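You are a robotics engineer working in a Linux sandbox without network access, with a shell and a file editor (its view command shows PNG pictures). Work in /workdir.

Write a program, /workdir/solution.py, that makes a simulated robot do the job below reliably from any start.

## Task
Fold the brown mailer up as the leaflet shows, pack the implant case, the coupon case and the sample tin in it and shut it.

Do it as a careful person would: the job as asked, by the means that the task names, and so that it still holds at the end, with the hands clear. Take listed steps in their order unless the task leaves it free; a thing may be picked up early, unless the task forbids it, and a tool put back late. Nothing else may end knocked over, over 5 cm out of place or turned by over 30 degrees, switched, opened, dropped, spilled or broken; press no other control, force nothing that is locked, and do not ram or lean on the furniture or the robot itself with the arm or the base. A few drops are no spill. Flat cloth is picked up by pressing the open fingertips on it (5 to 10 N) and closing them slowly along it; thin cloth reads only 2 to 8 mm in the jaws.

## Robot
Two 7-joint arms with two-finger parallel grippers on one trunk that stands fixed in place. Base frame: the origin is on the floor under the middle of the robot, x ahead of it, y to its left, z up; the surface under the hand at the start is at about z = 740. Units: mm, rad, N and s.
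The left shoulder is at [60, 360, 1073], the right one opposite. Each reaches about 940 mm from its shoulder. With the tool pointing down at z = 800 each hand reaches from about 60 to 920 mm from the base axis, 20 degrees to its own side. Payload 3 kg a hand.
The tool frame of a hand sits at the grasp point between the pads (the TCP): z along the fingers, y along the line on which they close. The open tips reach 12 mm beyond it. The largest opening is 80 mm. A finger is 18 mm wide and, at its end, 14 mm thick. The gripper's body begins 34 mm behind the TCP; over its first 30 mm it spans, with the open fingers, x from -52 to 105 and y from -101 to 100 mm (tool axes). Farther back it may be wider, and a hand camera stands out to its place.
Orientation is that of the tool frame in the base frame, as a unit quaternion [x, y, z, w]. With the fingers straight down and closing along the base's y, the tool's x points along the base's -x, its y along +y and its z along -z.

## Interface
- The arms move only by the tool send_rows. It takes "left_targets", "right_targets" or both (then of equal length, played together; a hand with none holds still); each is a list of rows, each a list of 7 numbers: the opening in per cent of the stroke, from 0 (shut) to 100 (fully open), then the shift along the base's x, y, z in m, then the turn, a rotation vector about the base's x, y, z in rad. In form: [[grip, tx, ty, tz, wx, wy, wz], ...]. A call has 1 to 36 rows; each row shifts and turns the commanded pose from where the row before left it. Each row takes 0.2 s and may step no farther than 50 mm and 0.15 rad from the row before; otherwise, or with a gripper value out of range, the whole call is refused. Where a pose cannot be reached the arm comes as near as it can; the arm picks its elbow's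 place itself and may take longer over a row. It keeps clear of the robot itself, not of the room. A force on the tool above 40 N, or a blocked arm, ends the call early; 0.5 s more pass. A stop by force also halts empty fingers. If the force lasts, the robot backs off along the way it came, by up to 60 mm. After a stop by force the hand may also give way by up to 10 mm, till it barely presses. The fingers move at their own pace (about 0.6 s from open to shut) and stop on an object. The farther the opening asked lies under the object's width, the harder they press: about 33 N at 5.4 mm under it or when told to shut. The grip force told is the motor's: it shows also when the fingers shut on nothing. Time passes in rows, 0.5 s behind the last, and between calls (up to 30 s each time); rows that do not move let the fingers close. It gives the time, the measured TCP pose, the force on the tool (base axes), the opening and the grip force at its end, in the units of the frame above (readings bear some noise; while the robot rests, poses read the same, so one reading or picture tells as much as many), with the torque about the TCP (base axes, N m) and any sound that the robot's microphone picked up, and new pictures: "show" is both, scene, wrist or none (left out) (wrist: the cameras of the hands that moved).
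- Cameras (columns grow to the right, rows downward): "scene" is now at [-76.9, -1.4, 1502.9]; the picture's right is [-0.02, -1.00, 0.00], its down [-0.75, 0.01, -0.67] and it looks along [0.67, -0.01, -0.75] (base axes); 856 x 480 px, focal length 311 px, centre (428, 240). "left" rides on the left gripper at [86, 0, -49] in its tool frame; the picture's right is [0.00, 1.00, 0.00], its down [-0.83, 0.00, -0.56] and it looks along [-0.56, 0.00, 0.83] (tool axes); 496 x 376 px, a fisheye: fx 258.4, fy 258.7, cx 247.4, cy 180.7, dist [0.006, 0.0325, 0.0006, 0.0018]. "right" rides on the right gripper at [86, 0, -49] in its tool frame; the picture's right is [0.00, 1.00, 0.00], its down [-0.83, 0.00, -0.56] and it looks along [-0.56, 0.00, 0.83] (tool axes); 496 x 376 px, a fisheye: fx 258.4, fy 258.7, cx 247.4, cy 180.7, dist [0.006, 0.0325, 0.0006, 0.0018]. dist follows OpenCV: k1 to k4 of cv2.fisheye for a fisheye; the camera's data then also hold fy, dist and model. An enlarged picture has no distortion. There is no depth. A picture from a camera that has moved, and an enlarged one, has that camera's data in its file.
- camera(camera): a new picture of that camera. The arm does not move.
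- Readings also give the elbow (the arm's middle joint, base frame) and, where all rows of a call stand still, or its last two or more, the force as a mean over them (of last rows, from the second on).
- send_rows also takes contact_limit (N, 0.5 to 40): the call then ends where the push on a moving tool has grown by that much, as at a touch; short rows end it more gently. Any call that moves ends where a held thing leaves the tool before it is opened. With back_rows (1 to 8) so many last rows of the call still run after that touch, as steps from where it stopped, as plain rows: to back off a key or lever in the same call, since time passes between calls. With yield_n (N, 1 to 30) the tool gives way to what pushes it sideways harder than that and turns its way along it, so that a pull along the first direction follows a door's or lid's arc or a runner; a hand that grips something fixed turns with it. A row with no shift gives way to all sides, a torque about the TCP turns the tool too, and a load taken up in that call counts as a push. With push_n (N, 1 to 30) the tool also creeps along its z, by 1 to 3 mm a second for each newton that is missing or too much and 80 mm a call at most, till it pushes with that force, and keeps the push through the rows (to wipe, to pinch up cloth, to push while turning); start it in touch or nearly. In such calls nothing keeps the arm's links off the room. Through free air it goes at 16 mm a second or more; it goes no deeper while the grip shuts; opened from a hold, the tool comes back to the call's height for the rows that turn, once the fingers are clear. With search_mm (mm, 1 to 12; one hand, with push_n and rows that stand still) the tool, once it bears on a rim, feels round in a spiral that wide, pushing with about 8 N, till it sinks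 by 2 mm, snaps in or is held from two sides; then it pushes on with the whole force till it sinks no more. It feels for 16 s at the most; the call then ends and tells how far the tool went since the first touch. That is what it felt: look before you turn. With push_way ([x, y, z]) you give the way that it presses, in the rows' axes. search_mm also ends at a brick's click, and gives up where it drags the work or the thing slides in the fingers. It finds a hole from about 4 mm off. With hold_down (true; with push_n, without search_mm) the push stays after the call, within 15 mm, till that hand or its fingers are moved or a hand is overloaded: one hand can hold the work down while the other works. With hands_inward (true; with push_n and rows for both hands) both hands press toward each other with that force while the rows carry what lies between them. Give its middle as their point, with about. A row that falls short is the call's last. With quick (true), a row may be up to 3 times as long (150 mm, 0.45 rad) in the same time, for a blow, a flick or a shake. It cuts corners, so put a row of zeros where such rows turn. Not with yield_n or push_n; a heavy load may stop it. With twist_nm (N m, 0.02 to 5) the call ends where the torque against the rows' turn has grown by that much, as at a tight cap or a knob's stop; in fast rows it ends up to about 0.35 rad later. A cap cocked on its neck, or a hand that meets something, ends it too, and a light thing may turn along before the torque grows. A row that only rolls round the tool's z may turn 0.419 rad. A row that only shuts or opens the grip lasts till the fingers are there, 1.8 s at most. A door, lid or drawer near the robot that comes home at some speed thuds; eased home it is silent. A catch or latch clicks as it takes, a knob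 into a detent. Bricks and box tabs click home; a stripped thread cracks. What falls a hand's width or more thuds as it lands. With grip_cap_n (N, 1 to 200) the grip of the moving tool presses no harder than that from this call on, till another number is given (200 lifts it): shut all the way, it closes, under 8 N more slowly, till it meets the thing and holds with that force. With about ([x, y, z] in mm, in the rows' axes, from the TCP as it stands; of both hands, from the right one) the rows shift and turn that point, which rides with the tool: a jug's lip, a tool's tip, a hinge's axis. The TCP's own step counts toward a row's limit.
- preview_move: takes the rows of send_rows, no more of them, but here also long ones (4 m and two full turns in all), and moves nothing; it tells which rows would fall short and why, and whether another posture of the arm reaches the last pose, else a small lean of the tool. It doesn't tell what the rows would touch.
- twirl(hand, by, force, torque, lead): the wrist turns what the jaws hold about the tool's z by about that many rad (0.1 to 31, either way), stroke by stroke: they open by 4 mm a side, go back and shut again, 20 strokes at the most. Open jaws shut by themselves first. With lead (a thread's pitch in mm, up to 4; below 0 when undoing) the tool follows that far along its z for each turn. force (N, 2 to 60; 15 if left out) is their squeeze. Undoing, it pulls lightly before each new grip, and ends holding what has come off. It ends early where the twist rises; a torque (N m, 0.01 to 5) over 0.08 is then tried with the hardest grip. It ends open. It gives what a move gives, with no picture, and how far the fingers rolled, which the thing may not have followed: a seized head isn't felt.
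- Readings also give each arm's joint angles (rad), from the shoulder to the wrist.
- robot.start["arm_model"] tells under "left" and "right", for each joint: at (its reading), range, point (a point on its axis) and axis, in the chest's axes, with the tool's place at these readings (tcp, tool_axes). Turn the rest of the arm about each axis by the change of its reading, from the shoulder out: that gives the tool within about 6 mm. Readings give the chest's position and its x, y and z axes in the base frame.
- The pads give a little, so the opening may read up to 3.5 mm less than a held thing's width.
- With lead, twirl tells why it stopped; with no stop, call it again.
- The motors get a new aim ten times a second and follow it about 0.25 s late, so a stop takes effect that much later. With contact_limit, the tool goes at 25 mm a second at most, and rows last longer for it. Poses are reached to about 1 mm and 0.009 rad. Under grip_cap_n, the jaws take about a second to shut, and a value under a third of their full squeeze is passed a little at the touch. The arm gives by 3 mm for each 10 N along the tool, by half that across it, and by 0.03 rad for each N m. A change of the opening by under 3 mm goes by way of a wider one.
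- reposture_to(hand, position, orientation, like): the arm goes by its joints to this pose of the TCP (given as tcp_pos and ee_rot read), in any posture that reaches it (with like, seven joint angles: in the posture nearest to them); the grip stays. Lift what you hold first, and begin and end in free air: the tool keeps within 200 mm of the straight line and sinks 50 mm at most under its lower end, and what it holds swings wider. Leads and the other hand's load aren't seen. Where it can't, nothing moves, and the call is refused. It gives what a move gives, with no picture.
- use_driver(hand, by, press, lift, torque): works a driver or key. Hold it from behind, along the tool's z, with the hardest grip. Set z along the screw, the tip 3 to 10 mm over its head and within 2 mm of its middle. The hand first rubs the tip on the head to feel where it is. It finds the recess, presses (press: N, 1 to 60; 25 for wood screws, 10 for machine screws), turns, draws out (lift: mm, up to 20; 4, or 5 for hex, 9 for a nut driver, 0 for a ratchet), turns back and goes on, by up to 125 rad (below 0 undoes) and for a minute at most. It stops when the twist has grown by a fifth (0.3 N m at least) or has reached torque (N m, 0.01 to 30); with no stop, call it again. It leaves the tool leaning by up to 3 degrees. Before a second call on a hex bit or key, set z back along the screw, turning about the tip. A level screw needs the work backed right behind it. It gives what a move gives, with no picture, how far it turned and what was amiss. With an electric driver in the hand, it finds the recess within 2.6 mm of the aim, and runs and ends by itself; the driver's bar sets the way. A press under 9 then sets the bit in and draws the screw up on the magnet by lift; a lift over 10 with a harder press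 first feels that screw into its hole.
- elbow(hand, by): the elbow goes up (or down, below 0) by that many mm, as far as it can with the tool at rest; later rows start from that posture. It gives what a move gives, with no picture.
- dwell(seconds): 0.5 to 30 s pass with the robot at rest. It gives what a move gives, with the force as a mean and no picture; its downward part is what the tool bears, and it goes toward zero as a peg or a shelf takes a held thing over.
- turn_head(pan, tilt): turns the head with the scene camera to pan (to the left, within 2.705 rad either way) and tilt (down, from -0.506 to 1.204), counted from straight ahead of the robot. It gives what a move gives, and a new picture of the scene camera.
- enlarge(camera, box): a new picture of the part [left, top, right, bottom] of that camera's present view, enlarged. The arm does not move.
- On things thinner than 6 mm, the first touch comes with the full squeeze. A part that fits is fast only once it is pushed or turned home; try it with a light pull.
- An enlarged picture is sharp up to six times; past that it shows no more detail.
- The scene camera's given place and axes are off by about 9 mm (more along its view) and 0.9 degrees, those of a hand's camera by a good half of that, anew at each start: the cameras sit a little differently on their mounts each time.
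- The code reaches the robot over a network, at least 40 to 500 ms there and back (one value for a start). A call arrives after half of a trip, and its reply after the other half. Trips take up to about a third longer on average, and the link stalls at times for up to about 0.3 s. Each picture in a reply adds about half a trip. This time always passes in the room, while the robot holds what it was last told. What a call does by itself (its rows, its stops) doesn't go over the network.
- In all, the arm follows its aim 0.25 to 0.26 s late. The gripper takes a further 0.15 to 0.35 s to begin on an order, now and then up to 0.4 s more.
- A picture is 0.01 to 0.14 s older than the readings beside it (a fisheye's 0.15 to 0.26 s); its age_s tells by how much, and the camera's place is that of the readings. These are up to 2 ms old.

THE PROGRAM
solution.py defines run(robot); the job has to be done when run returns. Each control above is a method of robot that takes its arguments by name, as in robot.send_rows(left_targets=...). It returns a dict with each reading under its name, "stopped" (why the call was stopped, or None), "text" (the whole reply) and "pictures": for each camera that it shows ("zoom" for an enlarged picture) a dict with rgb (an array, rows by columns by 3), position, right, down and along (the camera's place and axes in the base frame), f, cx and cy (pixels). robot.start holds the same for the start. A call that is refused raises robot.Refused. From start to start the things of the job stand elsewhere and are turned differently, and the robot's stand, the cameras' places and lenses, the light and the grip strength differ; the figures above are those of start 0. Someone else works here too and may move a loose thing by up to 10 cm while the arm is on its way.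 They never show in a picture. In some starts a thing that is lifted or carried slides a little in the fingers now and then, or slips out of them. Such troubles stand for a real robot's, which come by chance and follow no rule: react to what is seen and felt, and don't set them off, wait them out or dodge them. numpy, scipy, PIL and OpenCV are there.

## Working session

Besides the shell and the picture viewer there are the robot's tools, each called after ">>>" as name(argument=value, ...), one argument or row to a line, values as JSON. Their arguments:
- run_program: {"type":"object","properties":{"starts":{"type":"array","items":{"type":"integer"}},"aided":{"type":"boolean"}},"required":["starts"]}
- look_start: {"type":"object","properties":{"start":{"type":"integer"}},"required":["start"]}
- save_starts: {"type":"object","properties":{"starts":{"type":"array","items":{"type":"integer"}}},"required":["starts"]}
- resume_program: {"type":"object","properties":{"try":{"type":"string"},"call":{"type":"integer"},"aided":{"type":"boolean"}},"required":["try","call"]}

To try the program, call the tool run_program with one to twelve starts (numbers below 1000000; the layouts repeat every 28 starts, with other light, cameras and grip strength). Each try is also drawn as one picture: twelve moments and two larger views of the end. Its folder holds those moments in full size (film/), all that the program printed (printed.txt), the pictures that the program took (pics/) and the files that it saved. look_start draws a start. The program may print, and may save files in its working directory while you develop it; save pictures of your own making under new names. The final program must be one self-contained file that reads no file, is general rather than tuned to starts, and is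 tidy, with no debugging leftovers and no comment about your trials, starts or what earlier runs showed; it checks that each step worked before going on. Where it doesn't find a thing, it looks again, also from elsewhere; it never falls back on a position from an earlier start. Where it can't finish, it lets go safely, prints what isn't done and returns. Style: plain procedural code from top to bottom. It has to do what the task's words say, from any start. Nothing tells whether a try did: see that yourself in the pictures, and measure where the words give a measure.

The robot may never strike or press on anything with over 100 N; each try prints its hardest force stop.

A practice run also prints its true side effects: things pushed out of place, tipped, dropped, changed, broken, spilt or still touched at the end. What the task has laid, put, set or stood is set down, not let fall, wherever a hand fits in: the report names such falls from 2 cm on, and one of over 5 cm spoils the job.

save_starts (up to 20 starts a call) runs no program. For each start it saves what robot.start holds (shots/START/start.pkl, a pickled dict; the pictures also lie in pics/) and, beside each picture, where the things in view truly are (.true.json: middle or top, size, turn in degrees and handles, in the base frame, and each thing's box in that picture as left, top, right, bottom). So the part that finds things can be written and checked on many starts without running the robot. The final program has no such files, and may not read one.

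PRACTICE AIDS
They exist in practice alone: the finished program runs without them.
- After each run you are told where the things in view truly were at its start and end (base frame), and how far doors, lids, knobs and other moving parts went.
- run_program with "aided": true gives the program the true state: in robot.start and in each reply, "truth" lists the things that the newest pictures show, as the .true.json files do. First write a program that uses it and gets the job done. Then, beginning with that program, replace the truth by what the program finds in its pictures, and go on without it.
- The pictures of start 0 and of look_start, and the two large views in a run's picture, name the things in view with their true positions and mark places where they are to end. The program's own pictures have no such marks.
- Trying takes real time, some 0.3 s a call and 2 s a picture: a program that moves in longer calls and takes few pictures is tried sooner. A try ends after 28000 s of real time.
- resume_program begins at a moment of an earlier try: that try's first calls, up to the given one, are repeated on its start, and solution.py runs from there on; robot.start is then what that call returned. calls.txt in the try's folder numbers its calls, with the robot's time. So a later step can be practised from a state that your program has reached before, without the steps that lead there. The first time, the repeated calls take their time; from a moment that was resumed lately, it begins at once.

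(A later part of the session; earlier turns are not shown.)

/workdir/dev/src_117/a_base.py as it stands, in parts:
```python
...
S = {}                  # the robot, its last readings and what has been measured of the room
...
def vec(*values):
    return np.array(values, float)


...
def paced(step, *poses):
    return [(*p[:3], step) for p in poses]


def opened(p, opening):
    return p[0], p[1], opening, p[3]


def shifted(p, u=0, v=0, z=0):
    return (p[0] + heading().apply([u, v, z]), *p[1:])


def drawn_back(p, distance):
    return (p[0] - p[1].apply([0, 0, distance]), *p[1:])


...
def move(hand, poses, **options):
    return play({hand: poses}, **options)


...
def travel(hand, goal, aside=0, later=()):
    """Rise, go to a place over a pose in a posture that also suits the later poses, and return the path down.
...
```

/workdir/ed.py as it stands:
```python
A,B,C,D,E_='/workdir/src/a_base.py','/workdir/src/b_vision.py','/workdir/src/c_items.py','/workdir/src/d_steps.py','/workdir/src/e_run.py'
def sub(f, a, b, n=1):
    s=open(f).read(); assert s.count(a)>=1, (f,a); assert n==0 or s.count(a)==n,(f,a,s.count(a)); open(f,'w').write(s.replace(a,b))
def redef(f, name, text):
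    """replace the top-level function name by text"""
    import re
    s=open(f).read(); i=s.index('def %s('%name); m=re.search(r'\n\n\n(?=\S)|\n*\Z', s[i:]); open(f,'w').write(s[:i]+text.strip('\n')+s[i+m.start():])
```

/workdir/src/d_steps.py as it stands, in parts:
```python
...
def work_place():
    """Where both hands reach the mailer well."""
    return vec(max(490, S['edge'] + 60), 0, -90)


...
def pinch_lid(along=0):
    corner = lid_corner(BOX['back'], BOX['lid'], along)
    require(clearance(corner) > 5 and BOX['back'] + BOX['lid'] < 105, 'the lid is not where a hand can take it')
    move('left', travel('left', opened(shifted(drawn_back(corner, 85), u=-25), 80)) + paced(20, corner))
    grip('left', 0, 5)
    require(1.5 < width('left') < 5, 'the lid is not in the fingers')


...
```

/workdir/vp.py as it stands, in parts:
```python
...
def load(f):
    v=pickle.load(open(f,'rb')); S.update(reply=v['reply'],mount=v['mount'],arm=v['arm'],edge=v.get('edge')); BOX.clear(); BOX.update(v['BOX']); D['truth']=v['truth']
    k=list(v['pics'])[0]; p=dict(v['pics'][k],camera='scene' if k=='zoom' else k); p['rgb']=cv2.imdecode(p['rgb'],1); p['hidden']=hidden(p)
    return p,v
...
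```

```bash
cd /workdir && grep -n "^#\(9[0-9]\|10[0-9]\|11[0-2]\) " runs/119_start22/joints.txt; W=230 ./lg 119_start22 2 3 | grep -v item | tail -32; python3 - <<'E'
import pickle,numpy as np
print(np.degrees(pickle.load(open('runs/119_start22/state_03.pkl','rb'))['S']['arm']['left']['range']).round().tolist())
E
```

```text
80:#90 rise room 253 L [55, -30, -45, 155, -28, 50, -75] R [-6, 28, 40, 141, -48, 24, 3]
81:#91 rest room 336 L [31, -32, -38, 155, -24, 53, 12] R [-6, 28, 40, 141, -48, 24, 3]
82:#92 let_go room 332 L [31, -32, -38, 155, -24, 53, 12] R [-8, 26, 42, 142, -45, 25, 1]
83:#93 rise room 262 L [31, -32, -38, 155, -24, 53, 12] R [-22, -19, 63, 143, 23, 49, -49]
84:#94 rest room 577 L [31, -32, -38, 155, -24, 53, 12] R [31, -32, -38, 155, -24, 53, 12]
85:#97 push_blank room 533 L [70, -43, -61, 153, -44, 59, -62] R [31, -31, -38, 155, -24, 53, 12]
86:#98 push_blank room 226 L [70, -43, -61, 153, -44, 59, -62] R [-57, 30, 101, 138, -36, 54, -6]
87:#99 push_blank room 234 L [124, -26, -133, 162, -89, 18, -28] R [-13, 41, 47, 135, -64, 32, 12]
88:#100 <genexpr> room 231 L [125, -28, -134, 160, -92, 20, -25] R [-12, 41, 46, 134, -65, 31, 12]
89:#101 <genexpr> room 232 L [125, -29, -135, 160, -92, 20, -25] R [-12, 42, 45, 134, -65, 31, 12]
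90:#102 <genexpr> room 232 L [125, -29, -135, 160, -92, 20, -25] R [-12, 42, 45, 134, -65, 31, 12]
91:#103 <genexpr> room 216 L [125, -29, -133, 160, -91, 21, -26] R [-11, 42, 45, 134, -65, 31, 13]
92:#104 <genexpr> room 216 L [126, -30, -134, 159, -91, 21, -25] R [-11, 42, 45, 134, -65, 31, 13]
93:#105 push_blank room 216 L [130, -31, -131, 161, -95, 23, -11] R [-15, 39, 45, 138, -68, 29, 8]
94:#106 push_blank room 215 L [134, -32, -128, 162, -97, 25, 2] R [-20, 38, 45, 142, -70, 28, 4]
95:#107 push_blank room 230 L [137, -34, -127, 162, -97, 27, 8] R [-24, 36, 45, 145, -71, 25, -1]
96:#108 push_blank room 236 L [135, -31, -124, 163, -94, 25, 6] R [-26, 34, 47, 146, -68, 26, -4]
97:#109 push_blank room 220 L [131, -32, -120, 155, -75, 28, -16] R [-26, 34, 47, 146, -68, 26, -4]
98:#110 push_blank room 219 L [131, -32, -120, 155, -76, 28, -16] R [-30, 30, 52, 148, -63, 26, -8]
99:#111 let_go room 218 L [127, -30, -115, 156, -71, 28, -19] R [-30, 30, 52, 148, -63, 26, -8]
100:#112 rise room 238 L [84, -47, -59, 157, -46, 61, -34] R [-30, 30, 52, 148, -63, 26, -8]
#85 push_blank:1146 |l [-109.2 -81.9 1. ] F[-1.5 -1.5 0.3] w0 |r [189.4 87. 2. ] F[2.1 1.1 0.6] w0 > ["stopped in row 21 (left hand): the force on the tool changed by as much as was asked; the commanded pose now lies on the row's 
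#86 push_blank:1154 |l [-135.9 -78.4 13. ] F[-0.1 0.1 0.5] w0 |r [172. 80.9 13.4] F[1.1 1. -0.2] w0
#87 push_blank:1157 |l [-162.8 -0.1 33.9] F[1. -0.2 0.1] w0 |r [172. 80.8 13.4] F[-0.5 -0.7 0.6] w0
#88 push_blank:1157 |l [-163.1 -0.1 33.7] F[-0.2 0.7 0.3] w0 |r [173.2 81.8 34.3] F[-0.2 0.9 -0.5] w0
 share 0.85/435 at 376 127 -105 err u0.3 v2 yaw0.8 
#99 push_blank:1138 |l [-155.3 -75.9 9.7] F[-0.2 -0.8 -0.5] w0 |r [155.5 74. 9.7] F[0.1 -1.6 -0.2] w0
#100 <genexpr>:1139 |l [-154.3 -74.9 1.8] F[1.1 -0.4 -0.3] w0 |r [154. 74.2 2.4] F[-0.3 -0.5 0.5] w0
#101 <genexpr>:1139 |l [-154.7 -74.6 0.9] F[-0.4 -0.8 -0.2] w0 |r [154.6 75.5 1.6] F[-0.6 0. 0.5] w0
#102 <genexpr>:1139 |l [-154.6 -74.6 1.3] F[0.2 -0.6 -0.6] w0 |r [154.7 75.5 1.6] F[0.2 -0.3 0. ] w0
#103 <genexpr>:1139 |l [-148.5 -67.5 2.2] F[-0.3 0.7 -0.8] w0 |r [148.6 69.6 0.7] F[-0.4 -0.7 0.5] w0
#104 <genexpr>:1139 |l [-148.7 -67.7 1. ] F[0.2 0.5 -0.4] w0 |r [148.8 69.7 0.7] F[-0.2 -0.1 -0.4] w0
#105 push_blank:1146 |l [-104. -83.6 1.5] F[0.9 -0.5 0.2] w0 |r [182.9 74.1 1.1] F[0.2 0.1 -0.1] w0
#106 push_blank:1146 |l [-108.1 -86.1 2. ] F[-0.1 0.8 0.1] w0 |r [178.7 71.6 1.4] F[-0. 0.1 0.6] w0
#107 push_blank:1146 |l [-129.1 -79.7 0.2] F[-0.2 -0.7 -0.4] w0 |r [178.3 69.4 1.4] F[-0.4 0.2 -0.3] w0 > ['stopped in row 11 (left hand): the force on the tool passed its limit at 40 N (the readings are from after the stop); the 
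#108 push_blank:1154 |l [-150.1 -72.9 11. ] F[-0.2 -0.2 -0.8] w0 |r [165.6 71.3 13.6] F[0.2 -1.8 0.4] w0
#109 push_blank:1157 |l [-160.4 16.3 31.4] F[-0.3 -0.4 -0.6] w0 |r [165.5 71.3 13.5] F[-0.9 0.3 0.6] w0
#110 push_blank:1157 |l [-160.3 16.4 31.5] F[0.6 -0.2 0.8] w0 |r [165.6 69.5 33.1] F[0.9 0.7 -1.1] w0
 share 0.84/425 at 342 42 -96 err u1.2 v2.6 yaw0.5 
#121 push_blank:1138 |l [-155. -76. 8.5] F[-0.2 0.1 -0.1] w0 |r [155.4 70.5 10.3] F[0.3 -0.6 0.4] w0
#122 <genexpr>:1139 |l [-154.7 -73.8 1.3] F[0.3 -1.1 -0.4] w0 |r [155.5 72.9 0.9] F[0.2 -1.5 0.2] w0
#123 <genexpr>:1139 |l [-154.8 -74.7 1.3] F[-0.3 -0.5 -0.8] w0 |r [154.2 74. 1.1] F[-0.5 -0.3 0.2] w0
#124 <genexpr>:1139 |l [-154.8 -74.7 1.3] F[-0. 0.1 0.4] w0 |r [154.2 74. 1.1] F[-0.1 -0.1 0.2] w0
#125 <genexpr>:1139 |l [-149. -69.4 1.2] F[-0.2 -0.2 0.4] w0 |r [148.5 68.9 0.9] F[0.2 -0.1 0.1] w0
#126 <genexpr>:1139 |l [-149.2 -69.3 1.2] F[0.5 0. 0. ] w0 |r [148. 67.9 2.2] F[-0.1 -0.2 1. ] w0
#127 push_blank:1146 |l [-117.7 -82.8 1.1] F[-1.3 0.8 -0.5] w0 |r [171.9 68.6 0.9] F[-0.2 0.2 0.6] w0
#128 push_blank:1146 |l [-117.2 -83.5 1.2] F[-0.2 -0.2 0.3] w0 |r [171.3 68.4 0.9] F[-0.7 -0.1 0.2] w0
 share 0.87/212 at 323 -8 -90 err u1.4 v2.5 yaw0.3 
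#130 push_blank:1154 |l [-146.7 -72.3 13.3] F[-0.6 1.4 -0.3] w0 |r [152.6 70.8 13.2] F[0.1 0.9 -0.2] w0
#131 push_blank:1157 |l [-147.2 17. 33.7] F[-0.3 -0.3 -0.7] w0 |r [152.8 70.7 13.1] F[-0.4 -0. -0.1] w0
#132 push_blank:1157 |l [-147.4 16.9 33.6] F[0.4 0.7 0.9] w0 |r [151.6 70.2 33.5] F[-0.2 0.8 -0.9] w0
 share 0.86/418 at 323 -8 -91 err u1.4 v3 yaw0.5 
== step 3 start the back crease call 139 real 174
[[-164.0, 164.0], [-99.0, 99.0], [-164.0, 164.0], [6.0, 174.0], [-164.0, 164.0], [-33.0, 179.0], [-209.0, 119.0]]
```

```bash
cd /workdir && cp -r src dev/src_119 && python3 - <<'E'
exec(open('ed.py').read())
sub(D,"""    \"\"\"Where both hands reach the mailer well.\"\"\"
    return vec(max(490, S['edge'] + 60), 0, -90)""","""    \"\"\"Where both hands reach the mailer well and keep off the leaflet at the back of the table.\"\"\"
    return vec(np.interp(S['edge'], (245, 345, 430, 500), (455, 490, 490, 560)), 0, -90)""",1)
sub(D,"""    move('left', travel('left', opened(shifted(drawn_back(corner, 85), u=-25), 80)) + paced(20, corner))""",
"""    before = drawn_back(corner, 25)
    move('left', travel('left', opened(shifted(before, u=-78), 80), later=[corner]) + paced(20, before, corner))""",1)
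E
./mk hook
```

```text
(no output)
```

>>> run_program(
  starts=[18,21,20,22,1,4,9,10,17,19,23,16],
  aided=true,
)

```text
start 18: the program ran to its end; ended at 825 s after 397 calls; force stops 0; side effects: none; picture: runs/121_start18/film.png
truly, at the start (base frame, mm): brown mailer middle [452.0, -2.0, 741.0], turned -113.0 degrees; implant case middle [443.0, 353.0, 749.0], turned 146.0 degrees; brown mailer inside top [456.0, -4.0, 743.0], turned -113.0 degrees; coupon case middle [517.0, -386.0, 748.0], turned 86.0 degrees; sample tin middle [412.0, -330.0, 749.0], turned -99.0 degrees; brown mailer left inner wall middle [531.0, 185.0, 741.0], turned to -0.0 degrees (shut 90.0, open 0.0); brown mailer left wall top middle [517.0, 151.0, 741.0], turned to -0.0 degrees (shut 90.0, open 0.0); brown mailer left outer wall middle [502.0, 116.0, 741.0], turned to -0.0 degrees (shut 90.0, open 0.0); brown mailer left back ear middle [574.0, 69.0, 741.0], turned to 0.0 degrees (shut 90.0, open 0.0); brown mailer left front ear middle [418.0, 134.0, 741.0], turned to -0.0 degrees (shut 90.0, open 0.0); brown mailer left lid wing middle [650.0, 31.0, 741.0], turned to 0.0 degrees (shut 90.0, open 0.0); brown mailer right lid wing middle [567.0, -167.0, 741.0], turned to 0.0 degrees (shut 90.0, open 0.0); brown mailer back wall middle [532.0, -36.0, 741.0], turned to -0.0 degrees (shut 90.0, open 0.0); brown mailer front wall middle [373.0, 31.0, 741.0], turned to 0.0 degrees (shut 90.0, open 0.0); leaflet middle [827.0, 106.0, 873.0], turned -73.0 degrees; brown mailer right back ear middle [486.0, -139.0, 741.0], turned to 0.0 degrees (shut 90.0, open 0.0)
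truly, at the end (base frame, mm): brown mailer middle [466.0, 11.0, 741.0], turned -93.0 degrees; brown mailer left wall top middle [471.0, 101.0, 810.0], turned to 93.4 degrees (shut 90.0, open 0.0); brown mailer left outer wall middle [471.0, 104.0, 776.0], turned to 89.6 degrees (shut 90.0, open 0.0); brown mailer left front ear middle [442.0, 102.0, 774.0], turned to 89.5 degrees (shut 90.0, open 0.0); brown mailer right wall top middle [462.0, -79.0, 810.0], turned to 94.5 degrees (shut 90.0, open 0.0); brown mailer left lid wing middle [472.0, 93.0, 786.0], turned to 89.1 degrees (shut 90.0, open 0.0); brown mailer left inner wall middle [471.0, 97.0, 776.0], turned to 86.0 degrees (shut 90.0, open 0.0); brown mailer right outer wall middle [462.0, -83.0, 776.0], turned to 89.6 degrees (shut 90.0, open 0.0); brown mailer right front ear middle [433.0, -78.0, 774.0], turned to 89.5 degrees (shut 90.0, open 0.0); brown mailer right inner wall middle [462.0, -76.0, 776.0], turned to 84.9 degrees (shut 90.0, open 0.0); brown mailer right lid wing middle [465.0, -65.0, 786.0], turned to 103.2 degrees (shut 90.0, open 0.0); brown mailer lid middle [468.0, 11.0, 811.0], turned to 89.3 degrees (shut 90.0, open 0.0); brown mailer tuck flap middle [418.0, 13.0, 781.0], turned to 90.3 degrees (shut 90.0, open 0.0); brown mailer front wall middle [415.0, 13.0, 776.0], turned to 90.4 degrees (shut 90.0, open 0.0)
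truly, parts that move: brown mailer left inner wall turns from 90 (shut) to 0 (open) degrees: -0 at the start, -0 to 110.4 on the way, 86 at the end; brown mailer left wall top turns from 90 (shut) to 0 (open) degrees: -0 at the start, -0.5 to 98.5 on the way, 93.4 at the end; brown mailer left outer wall turns from 90 (shut) to 0 (open) degrees: -0 at the start, -1.3 to 90.3 on the way, 89.6 at the end; brown mailer left back ear turns from 90 (shut) to 0 (open) degrees: 0 at the start, -3.3 to 140.1 on the way, 89.5 at the end; brown mailer left front ear turns from 90 (shut) to 0 (open) degrees: -0 at the start, -29.5 to 172 on the way, 89.5 at the end; brown mailer left lid wing turns from 90 (shut) to 0 (open) degrees: 0 at the start, -1.2 to 104.1 on the way, 89.1 at the end; brown mailer right lid wing turns from 90 (shut) to 0 (open) degrees: 0 at the start, -0.5 to 172 on the way, 103.2 at the end; brown mailer back wall turns from 90 (shut) to 0 (open) degrees: -0 at the start, -1.9 to 138.5 on the way, 89.9 at the end
The mailer is folded, packed and shut.

start 21: the program ran to its end; ended at 928 s after 459 calls; force stops 1, the hardest at 40 N; side effects: none; picture: runs/121_start21/film.png
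truly, at the start (base frame, mm): brown mailer middle [420.0, 29.0, 741.0], turned -59.0 degrees; implant case middle [378.0, 452.0, 749.0], turned 107.0 degrees; brown mailer inside top [423.0, 31.0, 743.0], turned -59.0 degrees; coupon case middle [539.0, -261.0, 748.0], turned 140.0 degrees; sample tin middle [413.0, -189.0, 749.0], turned 175.0 degrees; brown mailer tuck flap middle [635.0, 158.0, 741.0], turned to -0.0 degrees (shut 90.0, open 0.0); brown mailer right inner wall middle [524.0, -145.0, 741.0], turned to -0.0 degrees (shut 90.0, open 0.0); brown mailer left lid wing middle [511.0, 209.0, 741.0], turned to 0.0 degrees (shut 90.0, open 0.0); brown mailer lid middle [566.0, 117.0, 741.0], turned to -0.0 degrees (shut 90.0, open 0.0); leaflet middle [804.0, 25.0, 873.0], turned -91.0 degrees; brown mailer right wall top middle [505.0, -113.0, 741.0], turned to -0.0 degrees (shut 90.0, open 0.0); brown mailer right outer wall middle [486.0, -81.0, 741.0], turned to -0.0 degrees (shut 90.0, open 0.0); brown mailer left back ear middle [435.0, 169.0, 741.0], turned to 0.0 degrees (shut 90.0, open 0.0); brown mailer right lid wing middle [621.0, 24.0, 741.0], turned to 0.0 degrees (shut 90.0, open 0.0); brown mailer back wall middle [494.0, 74.0, 741.0], turned to -0.0 degrees (shut 90.0, open 0.0); brown mailer right back ear middle [550.0, -24.0, 741.0], turned to 0.0 degrees (shut 90.0, open 0.0)
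truly, at the end (base frame, mm): brown mailer middle [470.0, 1.0, 741.0], turned -91.0 degrees; coupon case middle [468.0, -29.0, 751.0], turned 178.0 degrees; brown mailer left wall top middle [472.0, 91.0, 810.0], turned to 94.1 degrees (shut 90.0, open 0.0); brown mailer right wall top middle [467.0, -89.0, 810.0], turned to 94.6 degrees (shut 90.0, open 0.0); brown mailer left outer wall middle [472.0, 95.0, 776.0], turned to 89.6 degrees (shut 90.0, open 0.0); brown mailer left front ear middle [444.0, 92.0, 774.0], turned to 89.5 degrees (shut 90.0, open 0.0); brown mailer right outer wall middle [467.0, -92.0, 776.0], turned to 89.6 degrees (shut 90.0, open 0.0); brown mailer left lid wing middle [475.0, 84.0, 787.0], turned to 89.0 degrees (shut 90.0, open 0.0); brown mailer right front ear middle [439.0, -88.0, 774.0], turned to 89.5 degrees (shut 90.0, open 0.0); brown mailer left inner wall middle [472.0, 88.0, 776.0], turned to 85.3 degrees (shut 90.0, open 0.0); brown mailer right inner wall middle [467.0, -85.0, 776.0], turned to 84.8 degrees (shut 90.0, open 0.0); brown mailer right lid wing middle [471.0, -75.0, 788.0], turned to 103.2 degrees (shut 90.0, open 0.0); brown mailer lid middle [473.0, 1.0, 812.0], turned to 89.5 degrees (shut 90.0, open 0.0)
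truly, parts that move: brown mailer tuck flap turns from 90 (shut) to 0 (open) degrees: -0 at the start, -0 to 113.4 on the way, 90 at the end; brown mailer right inner wall turns from 90 (shut) to 0 (open) degrees: -0 at the start, -0 to 109.9 on the way, 84.8 at the end; brown mailer left lid wing turns from 90 (shut) to 0 (open) degrees: 0 at the start, -2 to 103.5 on the way, 89 at the end; brown mailer lid turns from 90 (shut) to 0 (open) degrees: -0 at the start, -103.1 to 89.6 on the way, 89.5 at the end; brown mailer right wall top turns from 90 (shut) to 0 (open) degrees: -0 at the start, -0.5 to 98.6 on the way, 94.6 at the end; brown mailer right outer wall turns from 90 (shut) to 0 (open) degrees: -0 at the start, -2.5 to 90.3 on the way, 89.6 at the end; brown mailer left back ear turns from 90 (shut) to 0 (open) degrees: 0 at the start, -3 to 138.6 on the way, 89.4 at the end; brown mailer right lid wing turns from 90 (shut) to 0 (open) degrees: 0 at the start, -0.1 to 172 on the way, 103.2 at the end
The mailer is folded, packed and shut.

start 20: the program ran to its end; ended at 1092 s after 470 calls; force stops 0; side effects: none; picture: runs/121_start20/film.png
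truly, at the start (base frame, mm): brown mailer middle [416.0, 60.0, 741.0], turned -75.0 degrees; implant case middle [304.0, 331.0, 749.0], turned -92.0 degrees; brown mailer inside top [420.0, 61.0, 743.0], turned -75.0 degrees; coupon case middle [280.0, -122.0, 748.0], turned -6.0 degrees; sample tin middle [597.0, -169.0, 749.0], turned -73.0 degrees; brown mailer left lid wing middle [552.0, 208.0, 741.0], turned to 0.0 degrees (shut 90.0, open 0.0); brown mailer left back ear middle [469.0, 191.0, 741.0], turned to 0.0 degrees (shut 90.0, open 0.0); brown mailer right inner wall middle [469.0, -136.0, 741.0], turned to -0.0 degrees (shut 90.0, open 0.0); brown mailer left inner wall middle [364.0, 256.0, 741.0], turned to -0.0 degrees (shut 90.0, open 0.0); brown mailer left wall top middle [373.0, 220.0, 741.0], turned to -0.0 degrees (shut 90.0, open 0.0); brown mailer left outer wall middle [383.0, 184.0, 741.0], turned to -0.0 degrees (shut 90.0, open 0.0); brown mailer right wall top middle [460.0, -100.0, 741.0], turned to -0.0 degrees (shut 90.0, open 0.0); brown mailer right lid wing middle [608.0, 1.0, 741.0], turned to 0.0 degrees (shut 90.0, open 0.0); brown mailer right back ear middle [527.0, -27.0, 741.0], turned to 0.0 degrees (shut 90.0, open 0.0); brown mailer lid middle [581.0, 104.0, 741.0], turned to -0.0 degrees (shut 90.0, open 0.0); leaflet middle [821.0, 30.0, 873.0], turned -89.0 degrees
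truly, at the end (base frame, mm): brown mailer middle [469.0, 7.0, 741.0], turned -94.0 degrees; brown mailer left wall top middle [476.0, 96.0, 810.0], turned to 93.9 degrees (shut 90.0, open 0.0); brown mailer right wall top middle [461.0, -83.0, 810.0], turned to 94.4 degrees (shut 90.0, open 0.0); brown mailer left front ear middle [447.0, 99.0, 775.0], turned to 89.5 degrees (shut 90.0, open 0.0); brown mailer left outer wall middle [476.0, 100.0, 776.0], turned to 89.6 degrees (shut 90.0, open 0.0); brown mailer left lid wing middle [475.0, 89.0, 786.0], turned to 89.1 degrees (shut 90.0, open 0.0); brown mailer left inner wall middle [475.0, 93.0, 776.0], turned to 85.5 degrees (shut 90.0, open 0.0); brown mailer right outer wall middle [461.0, -87.0, 776.0], turned to 89.6 degrees (shut 90.0, open 0.0); brown mailer right front ear middle [432.0, -81.0, 775.0], turned to 89.5 degrees (shut 90.0, open 0.0); brown mailer right inner wall middle [462.0, -80.0, 776.0], turned to 84.9 degrees (shut 90.0, open 0.0); brown mailer right lid wing middle [463.0, -69.0, 787.0], turned to 103.2 degrees (shut 90.0, open 0.0); brown mailer lid middle [469.0, 7.0, 811.0], turned to 88.0 degrees (shut 90.0, open 0.0); brown mailer tuck flap middle [420.0, 10.0, 781.0], turned to 91.6 degrees (shut 90.0, open 0.0); brown mailer front wall middle [417.0, 11.0, 776.0], turned to 89.3 degrees (shut 90.0, open 0.0)
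truly, parts that move: brown mailer left lid wing turns from 90 (shut) to 0 (open) degrees: 0 at the start, -1.7 to 108 on the way, 89.1 at the end; brown mailer left back ear turns from 90 (shut) to 0 (open) degrees: 0 at the start, -3 to 142.8 on the way, 89.5 at the end; brown mailer right inner wall turns from 90 (shut) to 0 (open) degrees: -0 at the start, -0 to 109.5 on the way, 84.9 at the end; brown mailer left inner wall turns from 90 (shut) to 0 (open) degrees: -0 at the start, -0 to 109.6 on the way, 85.5 at the end; brown mailer left wall top turns from 90 (shut) to 0 (open) degrees: -0 at the start, -0.5 to 99 on the way, 93.9 at the end; brown mailer left outer wall turns from 90 (shut) to 0 (open) degrees: -0 at the start, -1.3 to 90.3 on the way, 89.6 at the end; brown mailer right wall top turns from 90 (shut) to 0 (open) degrees: -0 at the start, -0.5 to 99 on the way, 94.4 at the end; brown mailer right lid wing turns from 90 (shut) to 0 (open) degrees: 0 at the start, -0.1 to 172 on the way, 103.2 at the end
The mailer is folded, packed and shut.

start 22: the program ran to its end; ended at 1045 s after 471 calls; force stops 0; side effects: none; picture: runs/121_start22/film.png
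truly, at the start (base frame, mm): brown mailer middle [450.0, 318.0, 741.0], turned -134.0 degrees; implant case middle [456.0, 551.0, 749.0], turned -63.0 degrees; brown mailer inside top [453.0, 315.0, 743.0], turned -134.0 degrees; coupon case middle [379.0, -153.0, 748.0], turned 118.0 degrees; sample tin middle [489.0, -56.0, 749.0], turned -89.0 degrees; brown mailer left front ear middle [468.0, 458.0, 741.0], turned to -0.0 degrees (shut 90.0, open 0.0); brown mailer front wall middle [389.0, 378.0, 741.0], turned to 0.0 degrees (shut 90.0, open 0.0); brown mailer left outer wall middle [539.0, 410.0, 741.0], turned to -0.0 degrees (shut 90.0, open 0.0); brown mailer left wall top middle [566.0, 437.0, 741.0], turned to -0.0 degrees (shut 90.0, open 0.0); brown mailer left inner wall middle [592.0, 463.0, 741.0], turned to -0.0 degrees (shut 90.0, open 0.0); brown mailer right front ear middle [311.0, 296.0, 741.0], turned to -0.0 degrees (shut 90.0, open 0.0); brown mailer left back ear middle [589.0, 340.0, 741.0], turned to 0.0 degrees (shut 90.0, open 0.0); brown mailer back wall middle [512.0, 258.0, 741.0], turned to -0.0 degrees (shut 90.0, open 0.0); brown mailer right lid wing middle [497.0, 123.0, 741.0], turned to 0.0 degrees (shut 90.0, open 0.0); brown mailer right outer wall middle [361.0, 226.0, 741.0], turned to -0.0 degrees (shut 90.0, open 0.0); brown mailer tuck flap middle [630.0, 143.0, 741.0], turned to -0.0 degrees (shut 90.0, open 0.0)
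truly, at the end (base frame, mm): brown mailer middle [453.0, 1.0, 741.0], turned -94.0 degrees; brown mailer left wall top middle [459.0, 91.0, 810.0], turned to 93.4 degrees (shut 90.0, open 0.0); brown mailer right wall top middle [447.0, -89.0, 810.0], turned to 94.1 degrees (shut 90.0, open 0.0); brown mailer left outer wall middle [459.0, 95.0, 776.0], turned to 89.6 degrees (shut 90.0, open 0.0); brown mailer left front ear middle [429.0, 93.0, 775.0], turned to 89.4 degrees (shut 90.0, open 0.0); brown mailer right outer wall middle [447.0, -92.0, 776.0], turned to 89.6 degrees (shut 90.0, open 0.0); brown mailer left lid wing middle [464.0, 83.0, 785.0], turned to 89.1 degrees (shut 90.0, open 0.0); brown mailer left inner wall middle [459.0, 88.0, 776.0], turned to 86.0 degrees (shut 90.0, open 0.0); brown mailer right front ear middle [417.0, -87.0, 775.0], turned to 89.4 degrees (shut 90.0, open 0.0); brown mailer right inner wall middle [447.0, -85.0, 776.0], turned to 85.3 degrees (shut 90.0, open 0.0); brown mailer left back ear middle [489.0, 89.0, 776.0], turned to 89.4 degrees (shut 90.0, open 0.0); brown mailer right lid wing middle [454.0, -75.0, 786.0], turned to 103.2 degrees (shut 90.0, open 0.0); brown mailer lid middle [458.0, 1.0, 811.0], turned to 93.0 degrees (shut 90.0, open 0.0)
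truly, parts that move: brown mailer left front ear turns from 90 (shut) to 0 (open) degrees: -0 at the start, -27.3 to 172 on the way, 89.4 at the end; brown mailer front wall turns from 90 (shut) to 0 (open) degrees: 0 at the start, -5.5 to 148.6 on the way, 88.7 at the end; brown mailer left outer wall turns from 90 (shut) to 0 (open) degrees: -0 at the start, -1.4 to 90.4 on the way, 89.6 at the end; brown mailer left wall top turns from 90 (shut) to 0 (open) degrees: -0 at the start, -0.5 to 99.2 on the way, 93.4 at the end; brown mailer left inner wall turns from 90 (shut) to 0 (open) degrees: -0 at the start, -0 to 112.6 on the way, 86 at the end; brown mailer right front ear turns from 90 (shut) to 0 (open) degrees: -0 at the start, -27.3 to 172 on the way, 89.4 at the end; brown mailer left back ear turns from 90 (shut) to 0 (open) degrees: 0 at the start, -2.5 to 138.2 on the way, 89.4 at the end; brown mailer back wall turns from 90 (shut) to 0 (open) degrees: -0 at the start, -2.1 to 137.8 on the way, 86.8 at the end
The mailer is folded, packed and shut.

start 1: the program ran to its end; ended at 1068 s after 505 calls; force stops 0; side effects: none; picture: runs/121_start1/film.png
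truly, at the start (base frame, mm): brown mailer middle [415.0, 44.0, 741.0], turned -87.0 degrees; implant case middle [334.0, 316.0, 749.0], turned 72.0 degrees; brown mailer inside top [419.0, 45.0, 743.0], turned -87.0 degrees; coupon case middle [433.0, -270.0, 748.0], turned 51.0 degrees; sample tin middle [537.0, -147.0, 749.0], turned -161.0 degrees; brown mailer right inner wall middle [425.0, -158.0, 741.0], turned to -0.0 degrees (shut 90.0, open 0.0); brown mailer right wall top middle [424.0, -121.0, 741.0], turned to -0.0 degrees (shut 90.0, open 0.0); brown mailer right back ear middle [505.0, -64.0, 741.0], turned to 0.0 degrees (shut 90.0, open 0.0); brown mailer right outer wall middle [422.0, -83.0, 741.0], turned to -0.0 degrees (shut 90.0, open 0.0); brown mailer right lid wing middle [590.0, -54.0, 741.0], turned to 0.0 degrees (shut 90.0, open 0.0); brown mailer left lid wing middle [579.0, 160.0, 741.0], turned to 0.0 degrees (shut 90.0, open 0.0); brown mailer left back ear middle [494.0, 161.0, 741.0], turned to 0.0 degrees (shut 90.0, open 0.0); brown mailer right front ear middle [336.0, -72.0, 741.0], turned to -0.0 degrees (shut 90.0, open 0.0); brown mailer tuck flap middle [666.0, 57.0, 741.0], turned to -0.0 degrees (shut 90.0, open 0.0); brown mailer lid middle [585.0, 53.0, 741.0], turned to -0.0 degrees (shut 90.0, open 0.0); brown mailer left inner wall middle [405.0, 247.0, 741.0], turned to -0.0 degrees (shut 90.0, open 0.0)
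truly, at the end (base frame, mm): brown mailer middle [463.0, 12.0, 741.0], turned -93.0 degrees; brown mailer left wall top middle [468.0, 102.0, 810.0], turned to 91.5 degrees (shut 90.0, open 0.0); brown mailer left outer wall middle [468.0, 106.0, 776.0], turned to 89.6 degrees (shut 90.0, open 0.0); brown mailer left front ear middle [439.0, 104.0, 775.0], turned to 89.5 degrees (shut 90.0, open 0.0); brown mailer left lid wing middle [468.0, 95.0, 786.0], turned to 89.1 degrees (shut 90.0, open 0.0); brown mailer right wall top middle [458.0, -78.0, 810.0], turned to 91.6 degrees (shut 90.0, open 0.0); brown mailer left inner wall middle [468.0, 99.0, 777.0], turned to 87.9 degrees (shut 90.0, open 0.0); brown mailer right outer wall middle [458.0, -81.0, 776.0], turned to 89.6 degrees (shut 90.0, open 0.0); brown mailer right front ear middle [429.0, -76.0, 775.0], turned to 89.5 degrees (shut 90.0, open 0.0); brown mailer right inner wall middle [458.0, -74.0, 777.0], turned to 87.8 degrees (shut 90.0, open 0.0); brown mailer right lid wing middle [459.0, -64.0, 787.0], turned to 103.2 degrees (shut 90.0, open 0.0); brown mailer lid middle [463.0, 12.0, 812.0], turned to 87.4 degrees (shut 90.0, open 0.0); brown mailer tuck flap middle [414.0, 15.0, 782.0], turned to 92.2 degrees (shut 90.0, open 0.0); brown mailer front wall middle [411.0, 15.0, 776.0], turned to 89.3 degrees (shut 90.0, open 0.0)
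truly, parts that move: brown mailer right inner wall turns from 90 (shut) to 0 (open) degrees: -0 at the start, -0 to 113.7 on the way, 87.8 at the end; brown mailer right wall top turns from 90 (shut) to 0 (open) degrees: -0 at the start, -0.5 to 93.1 on the way, 91.6 at the end; brown mailer right back ear turns from 90 (shut) to 0 (open) degrees: 0 at the start, -2.9 to 136.4 on the way, 89.5 at the end; brown mailer right outer wall turns from 90 (shut) to 0 (open) degrees: -0 at the start, -1.4 to 90.4 on the way, 89.6 at the end; brown mailer right lid wing turns from 90 (shut) to 0 (open) degrees: 0 at the start, 0 to 172 on the way, 103.2 at the end; brown mailer left lid wing turns from 90 (shut) to 0 (open) degrees: 0 at the start, -1.3 to 107.4 on the way, 89.1 at the end; brown mailer left back ear turns from 90 (shut) to 0 (open) degrees: 0 at the start, -2.2 to 141.9 on the way, 89.5 at the end; brown mailer right front ear turns from 90 (shut) to 0 (open) degrees: -0 at the start, -31.1 to 172 on the way, 89.5 at the end
The mailer is folded, packed and shut.

start 4: the program ran to its end; ended at 1208 s after 506 calls; force stops 2, the hardest at 40 N; side effects: none; picture: runs/121_start4/film.png
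truly, at the start (base frame, mm): brown mailer middle [414.0, 40.0, 741.0], turned -64.0 degrees; implant case middle [417.0, 318.0, 749.0], turned -158.0 degrees; brown mailer inside top [418.0, 41.0, 743.0], turned -64.0 degrees; coupon case middle [356.0, -285.0, 748.0], turned 89.0 degrees; sample tin middle [401.0, -400.0, 749.0], turned -127.0 degrees; brown mailer lid middle [568.0, 113.0, 741.0], turned to -0.0 degrees (shut 90.0, open 0.0); brown mailer back wall middle [492.0, 77.0, 741.0], turned to -0.0 degrees (shut 90.0, open 0.0); brown mailer left lid wing middle [521.0, 210.0, 741.0], turned to 0.0 degrees (shut 90.0, open 0.0); brown mailer tuck flap middle [640.0, 148.0, 741.0], turned to -0.0 degrees (shut 90.0, open 0.0); brown mailer left back ear middle [441.0, 178.0, 741.0], turned to 0.0 degrees (shut 90.0, open 0.0); brown mailer right lid wing middle [614.0, 16.0, 741.0], turned to 0.0 degrees (shut 90.0, open 0.0); brown mailer right back ear middle [539.0, -25.0, 741.0], turned to 0.0 degrees (shut 90.0, open 0.0); brown mailer right inner wall middle [502.0, -143.0, 741.0], turned to -0.0 degrees (shut 90.0, open 0.0); brown mailer left outer wall middle [359.0, 155.0, 741.0], turned to -0.0 degrees (shut 90.0, open 0.0); brown mailer right wall top middle [486.0, -110.0, 741.0], turned to -0.0 degrees (shut 90.0, open 0.0); brown mailer right outer wall middle [470.0, -76.0, 741.0], turned to -0.0 degrees (shut 90.0, open 0.0)
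truly, at the end (base frame, mm): brown mailer middle [465.0, 6.0, 741.0], turned -92.0 degrees; brown mailer left wall top middle [469.0, 96.0, 810.0], turned to 93.7 degrees (shut 90.0, open 0.0); brown mailer right wall top middle [461.0, -84.0, 810.0], turned to 94.2 degrees (shut 90.0, open 0.0); brown mailer left outer wall middle [469.0, 100.0, 776.0], turned to 89.6 degrees (shut 90.0, open 0.0); brown mailer left front ear middle [440.0, 98.0, 775.0], turned to 89.5 degrees (shut 90.0, open 0.0); brown mailer left lid wing middle [469.0, 89.0, 785.0], turned to 89.1 degrees (shut 90.0, open 0.0); brown mailer left inner wall middle [469.0, 93.0, 776.0], turned to 85.7 degrees (shut 90.0, open 0.0); brown mailer right outer wall middle [461.0, -87.0, 776.0], turned to 89.6 degrees (shut 90.0, open 0.0); brown mailer right front ear middle [432.0, -82.0, 775.0], turned to 89.5 degrees (shut 90.0, open 0.0); brown mailer right inner wall middle [461.0, -80.0, 776.0], turned to 85.1 degrees (shut 90.0, open 0.0); brown mailer right lid wing middle [463.0, -70.0, 786.0], turned to 103.2 degrees (shut 90.0, open 0.0); brown mailer lid middle [465.0, 6.0, 810.0], turned to 89.2 degrees (shut 90.0, open 0.0); brown mailer tuck flap middle [416.0, 8.0, 779.0], turned to 90.4 degrees (shut 90.0, open 0.0)
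truly, parts that move: brown mailer lid turns from 90 (shut) to 0 (open) degrees: -0 at the start, -102.6 to 89.2 on the way, 89.2 at the end; brown mailer back wall turns from 90 (shut) to 0 (open) degrees: -0 at the start, -1.8 to 139 on the way, 91 at the end; brown mailer left lid wing turns from 90 (shut) to 0 (open) degrees: 0 at the start, -1.4 to 105.5 on the way, 89.1 at the end; brown mailer tuck flap turns from 90 (shut) to 0 (open) degrees: -0 at the start, -0 to 114.6 on the way, 90.4 at the end; brown mailer left back ear turns from 90 (shut) to 0 (open) degrees: 0 at the start, -3.8 to 142.6 on the way, 89.5 at the end; brown mailer right lid wing turns from 90 (shut) to 0 (open) degrees: 0 at the start, 0 to 172 on the way, 103.2 at the end; brown mailer right back ear turns from 90 (shut) to 0 (open) degrees: 0 at the start, -4.7 to 143 on the way, 89.5 at the end; brown mailer right inner wall turns from 90 (shut) to 0 (open) degrees: -0 at the start, -0 to 109.1 on the way, 85.1 at the end
The mailer is folded, packed and shut.

start 9: the program ran to its end; ended at 896 s after 433 calls; force stops 0; side effects: none; picture: runs/121_start9/film.png
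truly, at the start (base frame, mm): brown mailer middle [425.0, 162.0, 741.0], turned -115.0 degrees; implant case middle [338.0, 436.0, 749.0], turned 158.0 degrees; brown mailer inside top [429.0, 160.0, 743.0], turned -115.0 degrees; coupon case middle [438.0, -238.0, 748.0], turned 98.0 degrees; sample tin middle [481.0, -112.0, 749.0], turned -26.0 degrees; brown mailer left inner wall middle [511.0, 346.0, 741.0], turned to -0.0 degrees (shut 90.0, open 0.0); brown mailer left wall top middle [495.0, 312.0, 741.0], turned to -0.0 degrees (shut 90.0, open 0.0); brown mailer left outer wall middle [479.0, 278.0, 741.0], turned to -0.0 degrees (shut 90.0, open 0.0); brown mailer left front ear middle [396.0, 300.0, 741.0], turned to -0.0 degrees (shut 90.0, open 0.0); brown mailer left back ear middle [549.0, 228.0, 741.0], turned to 0.0 degrees (shut 90.0, open 0.0); brown mailer right inner wall middle [339.0, -22.0, 741.0], turned to -0.0 degrees (shut 90.0, open 0.0); brown mailer right wall top middle [355.0, 12.0, 741.0], turned to -0.0 degrees (shut 90.0, open 0.0); brown mailer right back ear middle [454.0, 24.0, 741.0], turned to 0.0 degrees (shut 90.0, open 0.0); brown mailer right outer wall middle [371.0, 46.0, 741.0], turned to -0.0 degrees (shut 90.0, open 0.0); brown mailer right lid wing middle [533.0, -7.0, 741.0], turned to 0.0 degrees (shut 90.0, open 0.0); brown mailer left lid wing middle [624.0, 188.0, 741.0], turned to 0.0 degrees (shut 90.0, open 0.0)
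truly, at the end (base frame, mm): brown mailer middle [468.0, 6.0, 741.0], turned -93.0 degrees; brown mailer left wall top middle [473.0, 96.0, 810.0], turned to 93.7 degrees (shut 90.0, open 0.0); brown mailer right wall top middle [463.0, -84.0, 810.0], turned to 94.2 degrees (shut 90.0, open 0.0); brown mailer left outer wall middle [473.0, 99.0, 776.0], turned to 89.6 degrees (shut 90.0, open 0.0); brown mailer left front ear middle [445.0, 97.0, 774.0], turned to 89.5 degrees (shut 90.0, open 0.0); brown mailer left lid wing middle [476.0, 88.0, 786.0], turned to 89.1 degrees (shut 90.0, open 0.0); brown mailer left inner wall middle [473.0, 92.0, 776.0], turned to 85.7 degrees (shut 90.0, open 0.0); brown mailer right outer wall middle [463.0, -88.0, 776.0], turned to 89.6 degrees (shut 90.0, open 0.0); brown mailer right front ear middle [435.0, -83.0, 774.0], turned to 89.5 degrees (shut 90.0, open 0.0); brown mailer right inner wall middle [463.0, -80.0, 776.0], turned to 85.2 degrees (shut 90.0, open 0.0); brown mailer right lid wing middle [467.0, -70.0, 787.0], turned to 103.2 degrees (shut 90.0, open 0.0); brown mailer lid middle [471.0, 6.0, 812.0], turned to 89.9 degrees (shut 90.0, open 0.0); brown mailer tuck flap middle [421.0, 8.0, 782.0], turned to 89.7 degrees (shut 90.0, open 0.0)
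truly, parts that move: brown mailer left inner wall turns from 90 (shut) to 0 (open) degrees: -0 at the start, -0 to 110 on the way, 85.7 at the end; brown mailer left wall top turns from 90 (shut) to 0 (open) degrees: -0 at the start, -0.5 to 99 on the way, 93.7 at the end; brown mailer left outer wall turns from 90 (shut) to 0 (open) degrees: -0 at the start, -1.8 to 90.3 on the way, 89.6 at the end; brown mailer left front ear turns from 90 (shut) to 0 (open) degrees: -0 at the start, -25.4 to 172 on the way, 89.5 at the end; brown mailer left back ear turns from 90 (shut) to 0 (open) degrees: 0 at the start, -2.5 to 142 on the way, 89.4 at the end; brown mailer right inner wall turns from 90 (shut) to 0 (open) degrees: -0 at the start, -0.1 to 113.3 on the way, 85.2 at the end; brown mailer right wall top turns from 90 (shut) to 0 (open) degrees: -0 at the start, -0.5 to 95.7 on the way, 94.2 at the end; brown mailer right back ear turns from 90 (shut) to 0 (open) degrees: 0 at the start, -3.2 to 140.5 on the way, 89.4 at the end
The mailer is folded, packed and shut.

start 10: the program ran to its end; ended at 906 s after 430 calls; force stops 0; side effects: none; picture: runs/121_start10/film.png
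truly, at the start (base frame, mm): brown mailer middle [368.0, -82.0, 741.0], turned -82.0 degrees; implant case middle [516.0, 245.0, 749.0], turned 65.0 degrees; brown mailer inside top [372.0, -82.0, 743.0], turned -82.0 degrees; coupon case middle [310.0, -315.0, 748.0], turned 10.0 degrees; sample tin middle [475.0, -467.0, 749.0], turned -140.0 degrees; brown mailer left lid wing middle [523.0, 46.0, 741.0], turned to 0.0 degrees (shut 90.0, open 0.0); brown mailer left back ear middle [437.0, 40.0, 741.0], turned to 0.0 degrees (shut 90.0, open 0.0); brown mailer left outer wall middle [352.0, 45.0, 741.0], turned to -0.0 degrees (shut 90.0, open 0.0); brown mailer left wall top middle [347.0, 82.0, 741.0], turned to -0.0 degrees (shut 90.0, open 0.0); brown mailer lid middle [537.0, -60.0, 741.0], turned to -0.0 degrees (shut 90.0, open 0.0); brown mailer back wall middle [454.0, -71.0, 741.0], turned to -0.0 degrees (shut 90.0, open 0.0); brown mailer left inner wall middle [342.0, 119.0, 741.0], turned to -0.0 degrees (shut 90.0, open 0.0); brown mailer right inner wall middle [395.0, -283.0, 741.0], turned to -0.0 degrees (shut 90.0, open 0.0); brown mailer tuck flap middle [617.0, -49.0, 741.0], turned to -0.0 degrees (shut 90.0, open 0.0); brown mailer right wall top middle [390.0, -247.0, 741.0], turned to -0.0 degrees (shut 90.0, open 0.0); brown mailer left front ear middle [270.0, 18.0, 741.0], turned to -0.0 degrees (shut 90.0, open 0.0)
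truly, at the end (base frame, mm): brown mailer middle [464.0, 11.0, 741.0], turned -92.0 degrees; brown mailer left wall top middle [468.0, 101.0, 810.0], turned to 94.0 degrees (shut 90.0, open 0.0); brown mailer left outer wall middle [468.0, 104.0, 776.0], turned to 89.6 degrees (shut 90.0, open 0.0); brown mailer left front ear middle [439.0, 102.0, 774.0], turned to 89.5 degrees (shut 90.0, open 0.0); brown mailer right wall top middle [461.0, -79.0, 810.0], turned to 94.7 degrees (shut 90.0, open 0.0); brown mailer left lid wing middle [470.0, 93.0, 785.0], turned to 89.1 degrees (shut 90.0, open 0.0); brown mailer left inner wall middle [467.0, 97.0, 776.0], turned to 85.4 degrees (shut 90.0, open 0.0); brown mailer right outer wall middle [461.0, -82.0, 776.0], turned to 89.6 degrees (shut 90.0, open 0.0); brown mailer right front ear middle [433.0, -78.0, 774.0], turned to 89.5 degrees (shut 90.0, open 0.0); brown mailer right inner wall middle [461.0, -75.0, 776.0], turned to 84.7 degrees (shut 90.0, open 0.0); brown mailer right lid wing middle [464.0, -65.0, 786.0], turned to 103.2 degrees (shut 90.0, open 0.0); brown mailer lid middle [467.0, 11.0, 811.0], turned to 90.5 degrees (shut 90.0, open 0.0); leaflet middle [791.0, -201.0, 873.0], turned -102.0 degrees; brown mailer tuck flap middle [416.0, 13.0, 780.0], turned to 89.1 degrees (shut 90.0, open 0.0); brown mailer front wall middle [413.0, 13.0, 776.0], turned to 90.9 degrees (shut 90.0, open 0.0)
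truly, parts that move: brown mailer left lid wing turns from 90 (shut) to 0 (open) degrees: 0 at the start, -1.9 to 104.7 on the way, 89.1 at the end; brown mailer left back ear turns from 90 (shut) to 0 (open) degrees: 0 at the start, -3.2 to 140 on the way, 89.4 at the end; brown mailer left outer wall turns from 90 (shut) to 0 (open) degrees: -0 at the start, -0.4 to 90.3 on the way, 89.6 at the end; brown mailer left wall top turns from 90 (shut) to 0 (open) degrees: -0 at the start, -0.5 to 98.8 on the way, 94 at the end; brown mailer lid turns from 90 (shut) to 0 (open) degrees: -0 at the start, -102.5 to 90.6 on the way, 90.5 at the end; brown mailer back wall turns from 90 (shut) to 0 (open) degrees: -0 at the start, -1.6 to 138.4 on the way, 89.2 at the end; brown mailer left inner wall turns from 90 (shut) to 0 (open) degrees: -0 at the start, -0 to 109.8 on the way, 85.4 at the end; brown mailer right inner wall turns from 90 (shut) to 0 (open) degrees: -0 at the start, -0 to 109.9 on the way, 84.7 at the end
The mailer is folded, packed and shut.

start 17: the program ran to its end; ended at 975 s after 425 calls; force stops 0; side effects: none; picture: runs/121_start17/film.png
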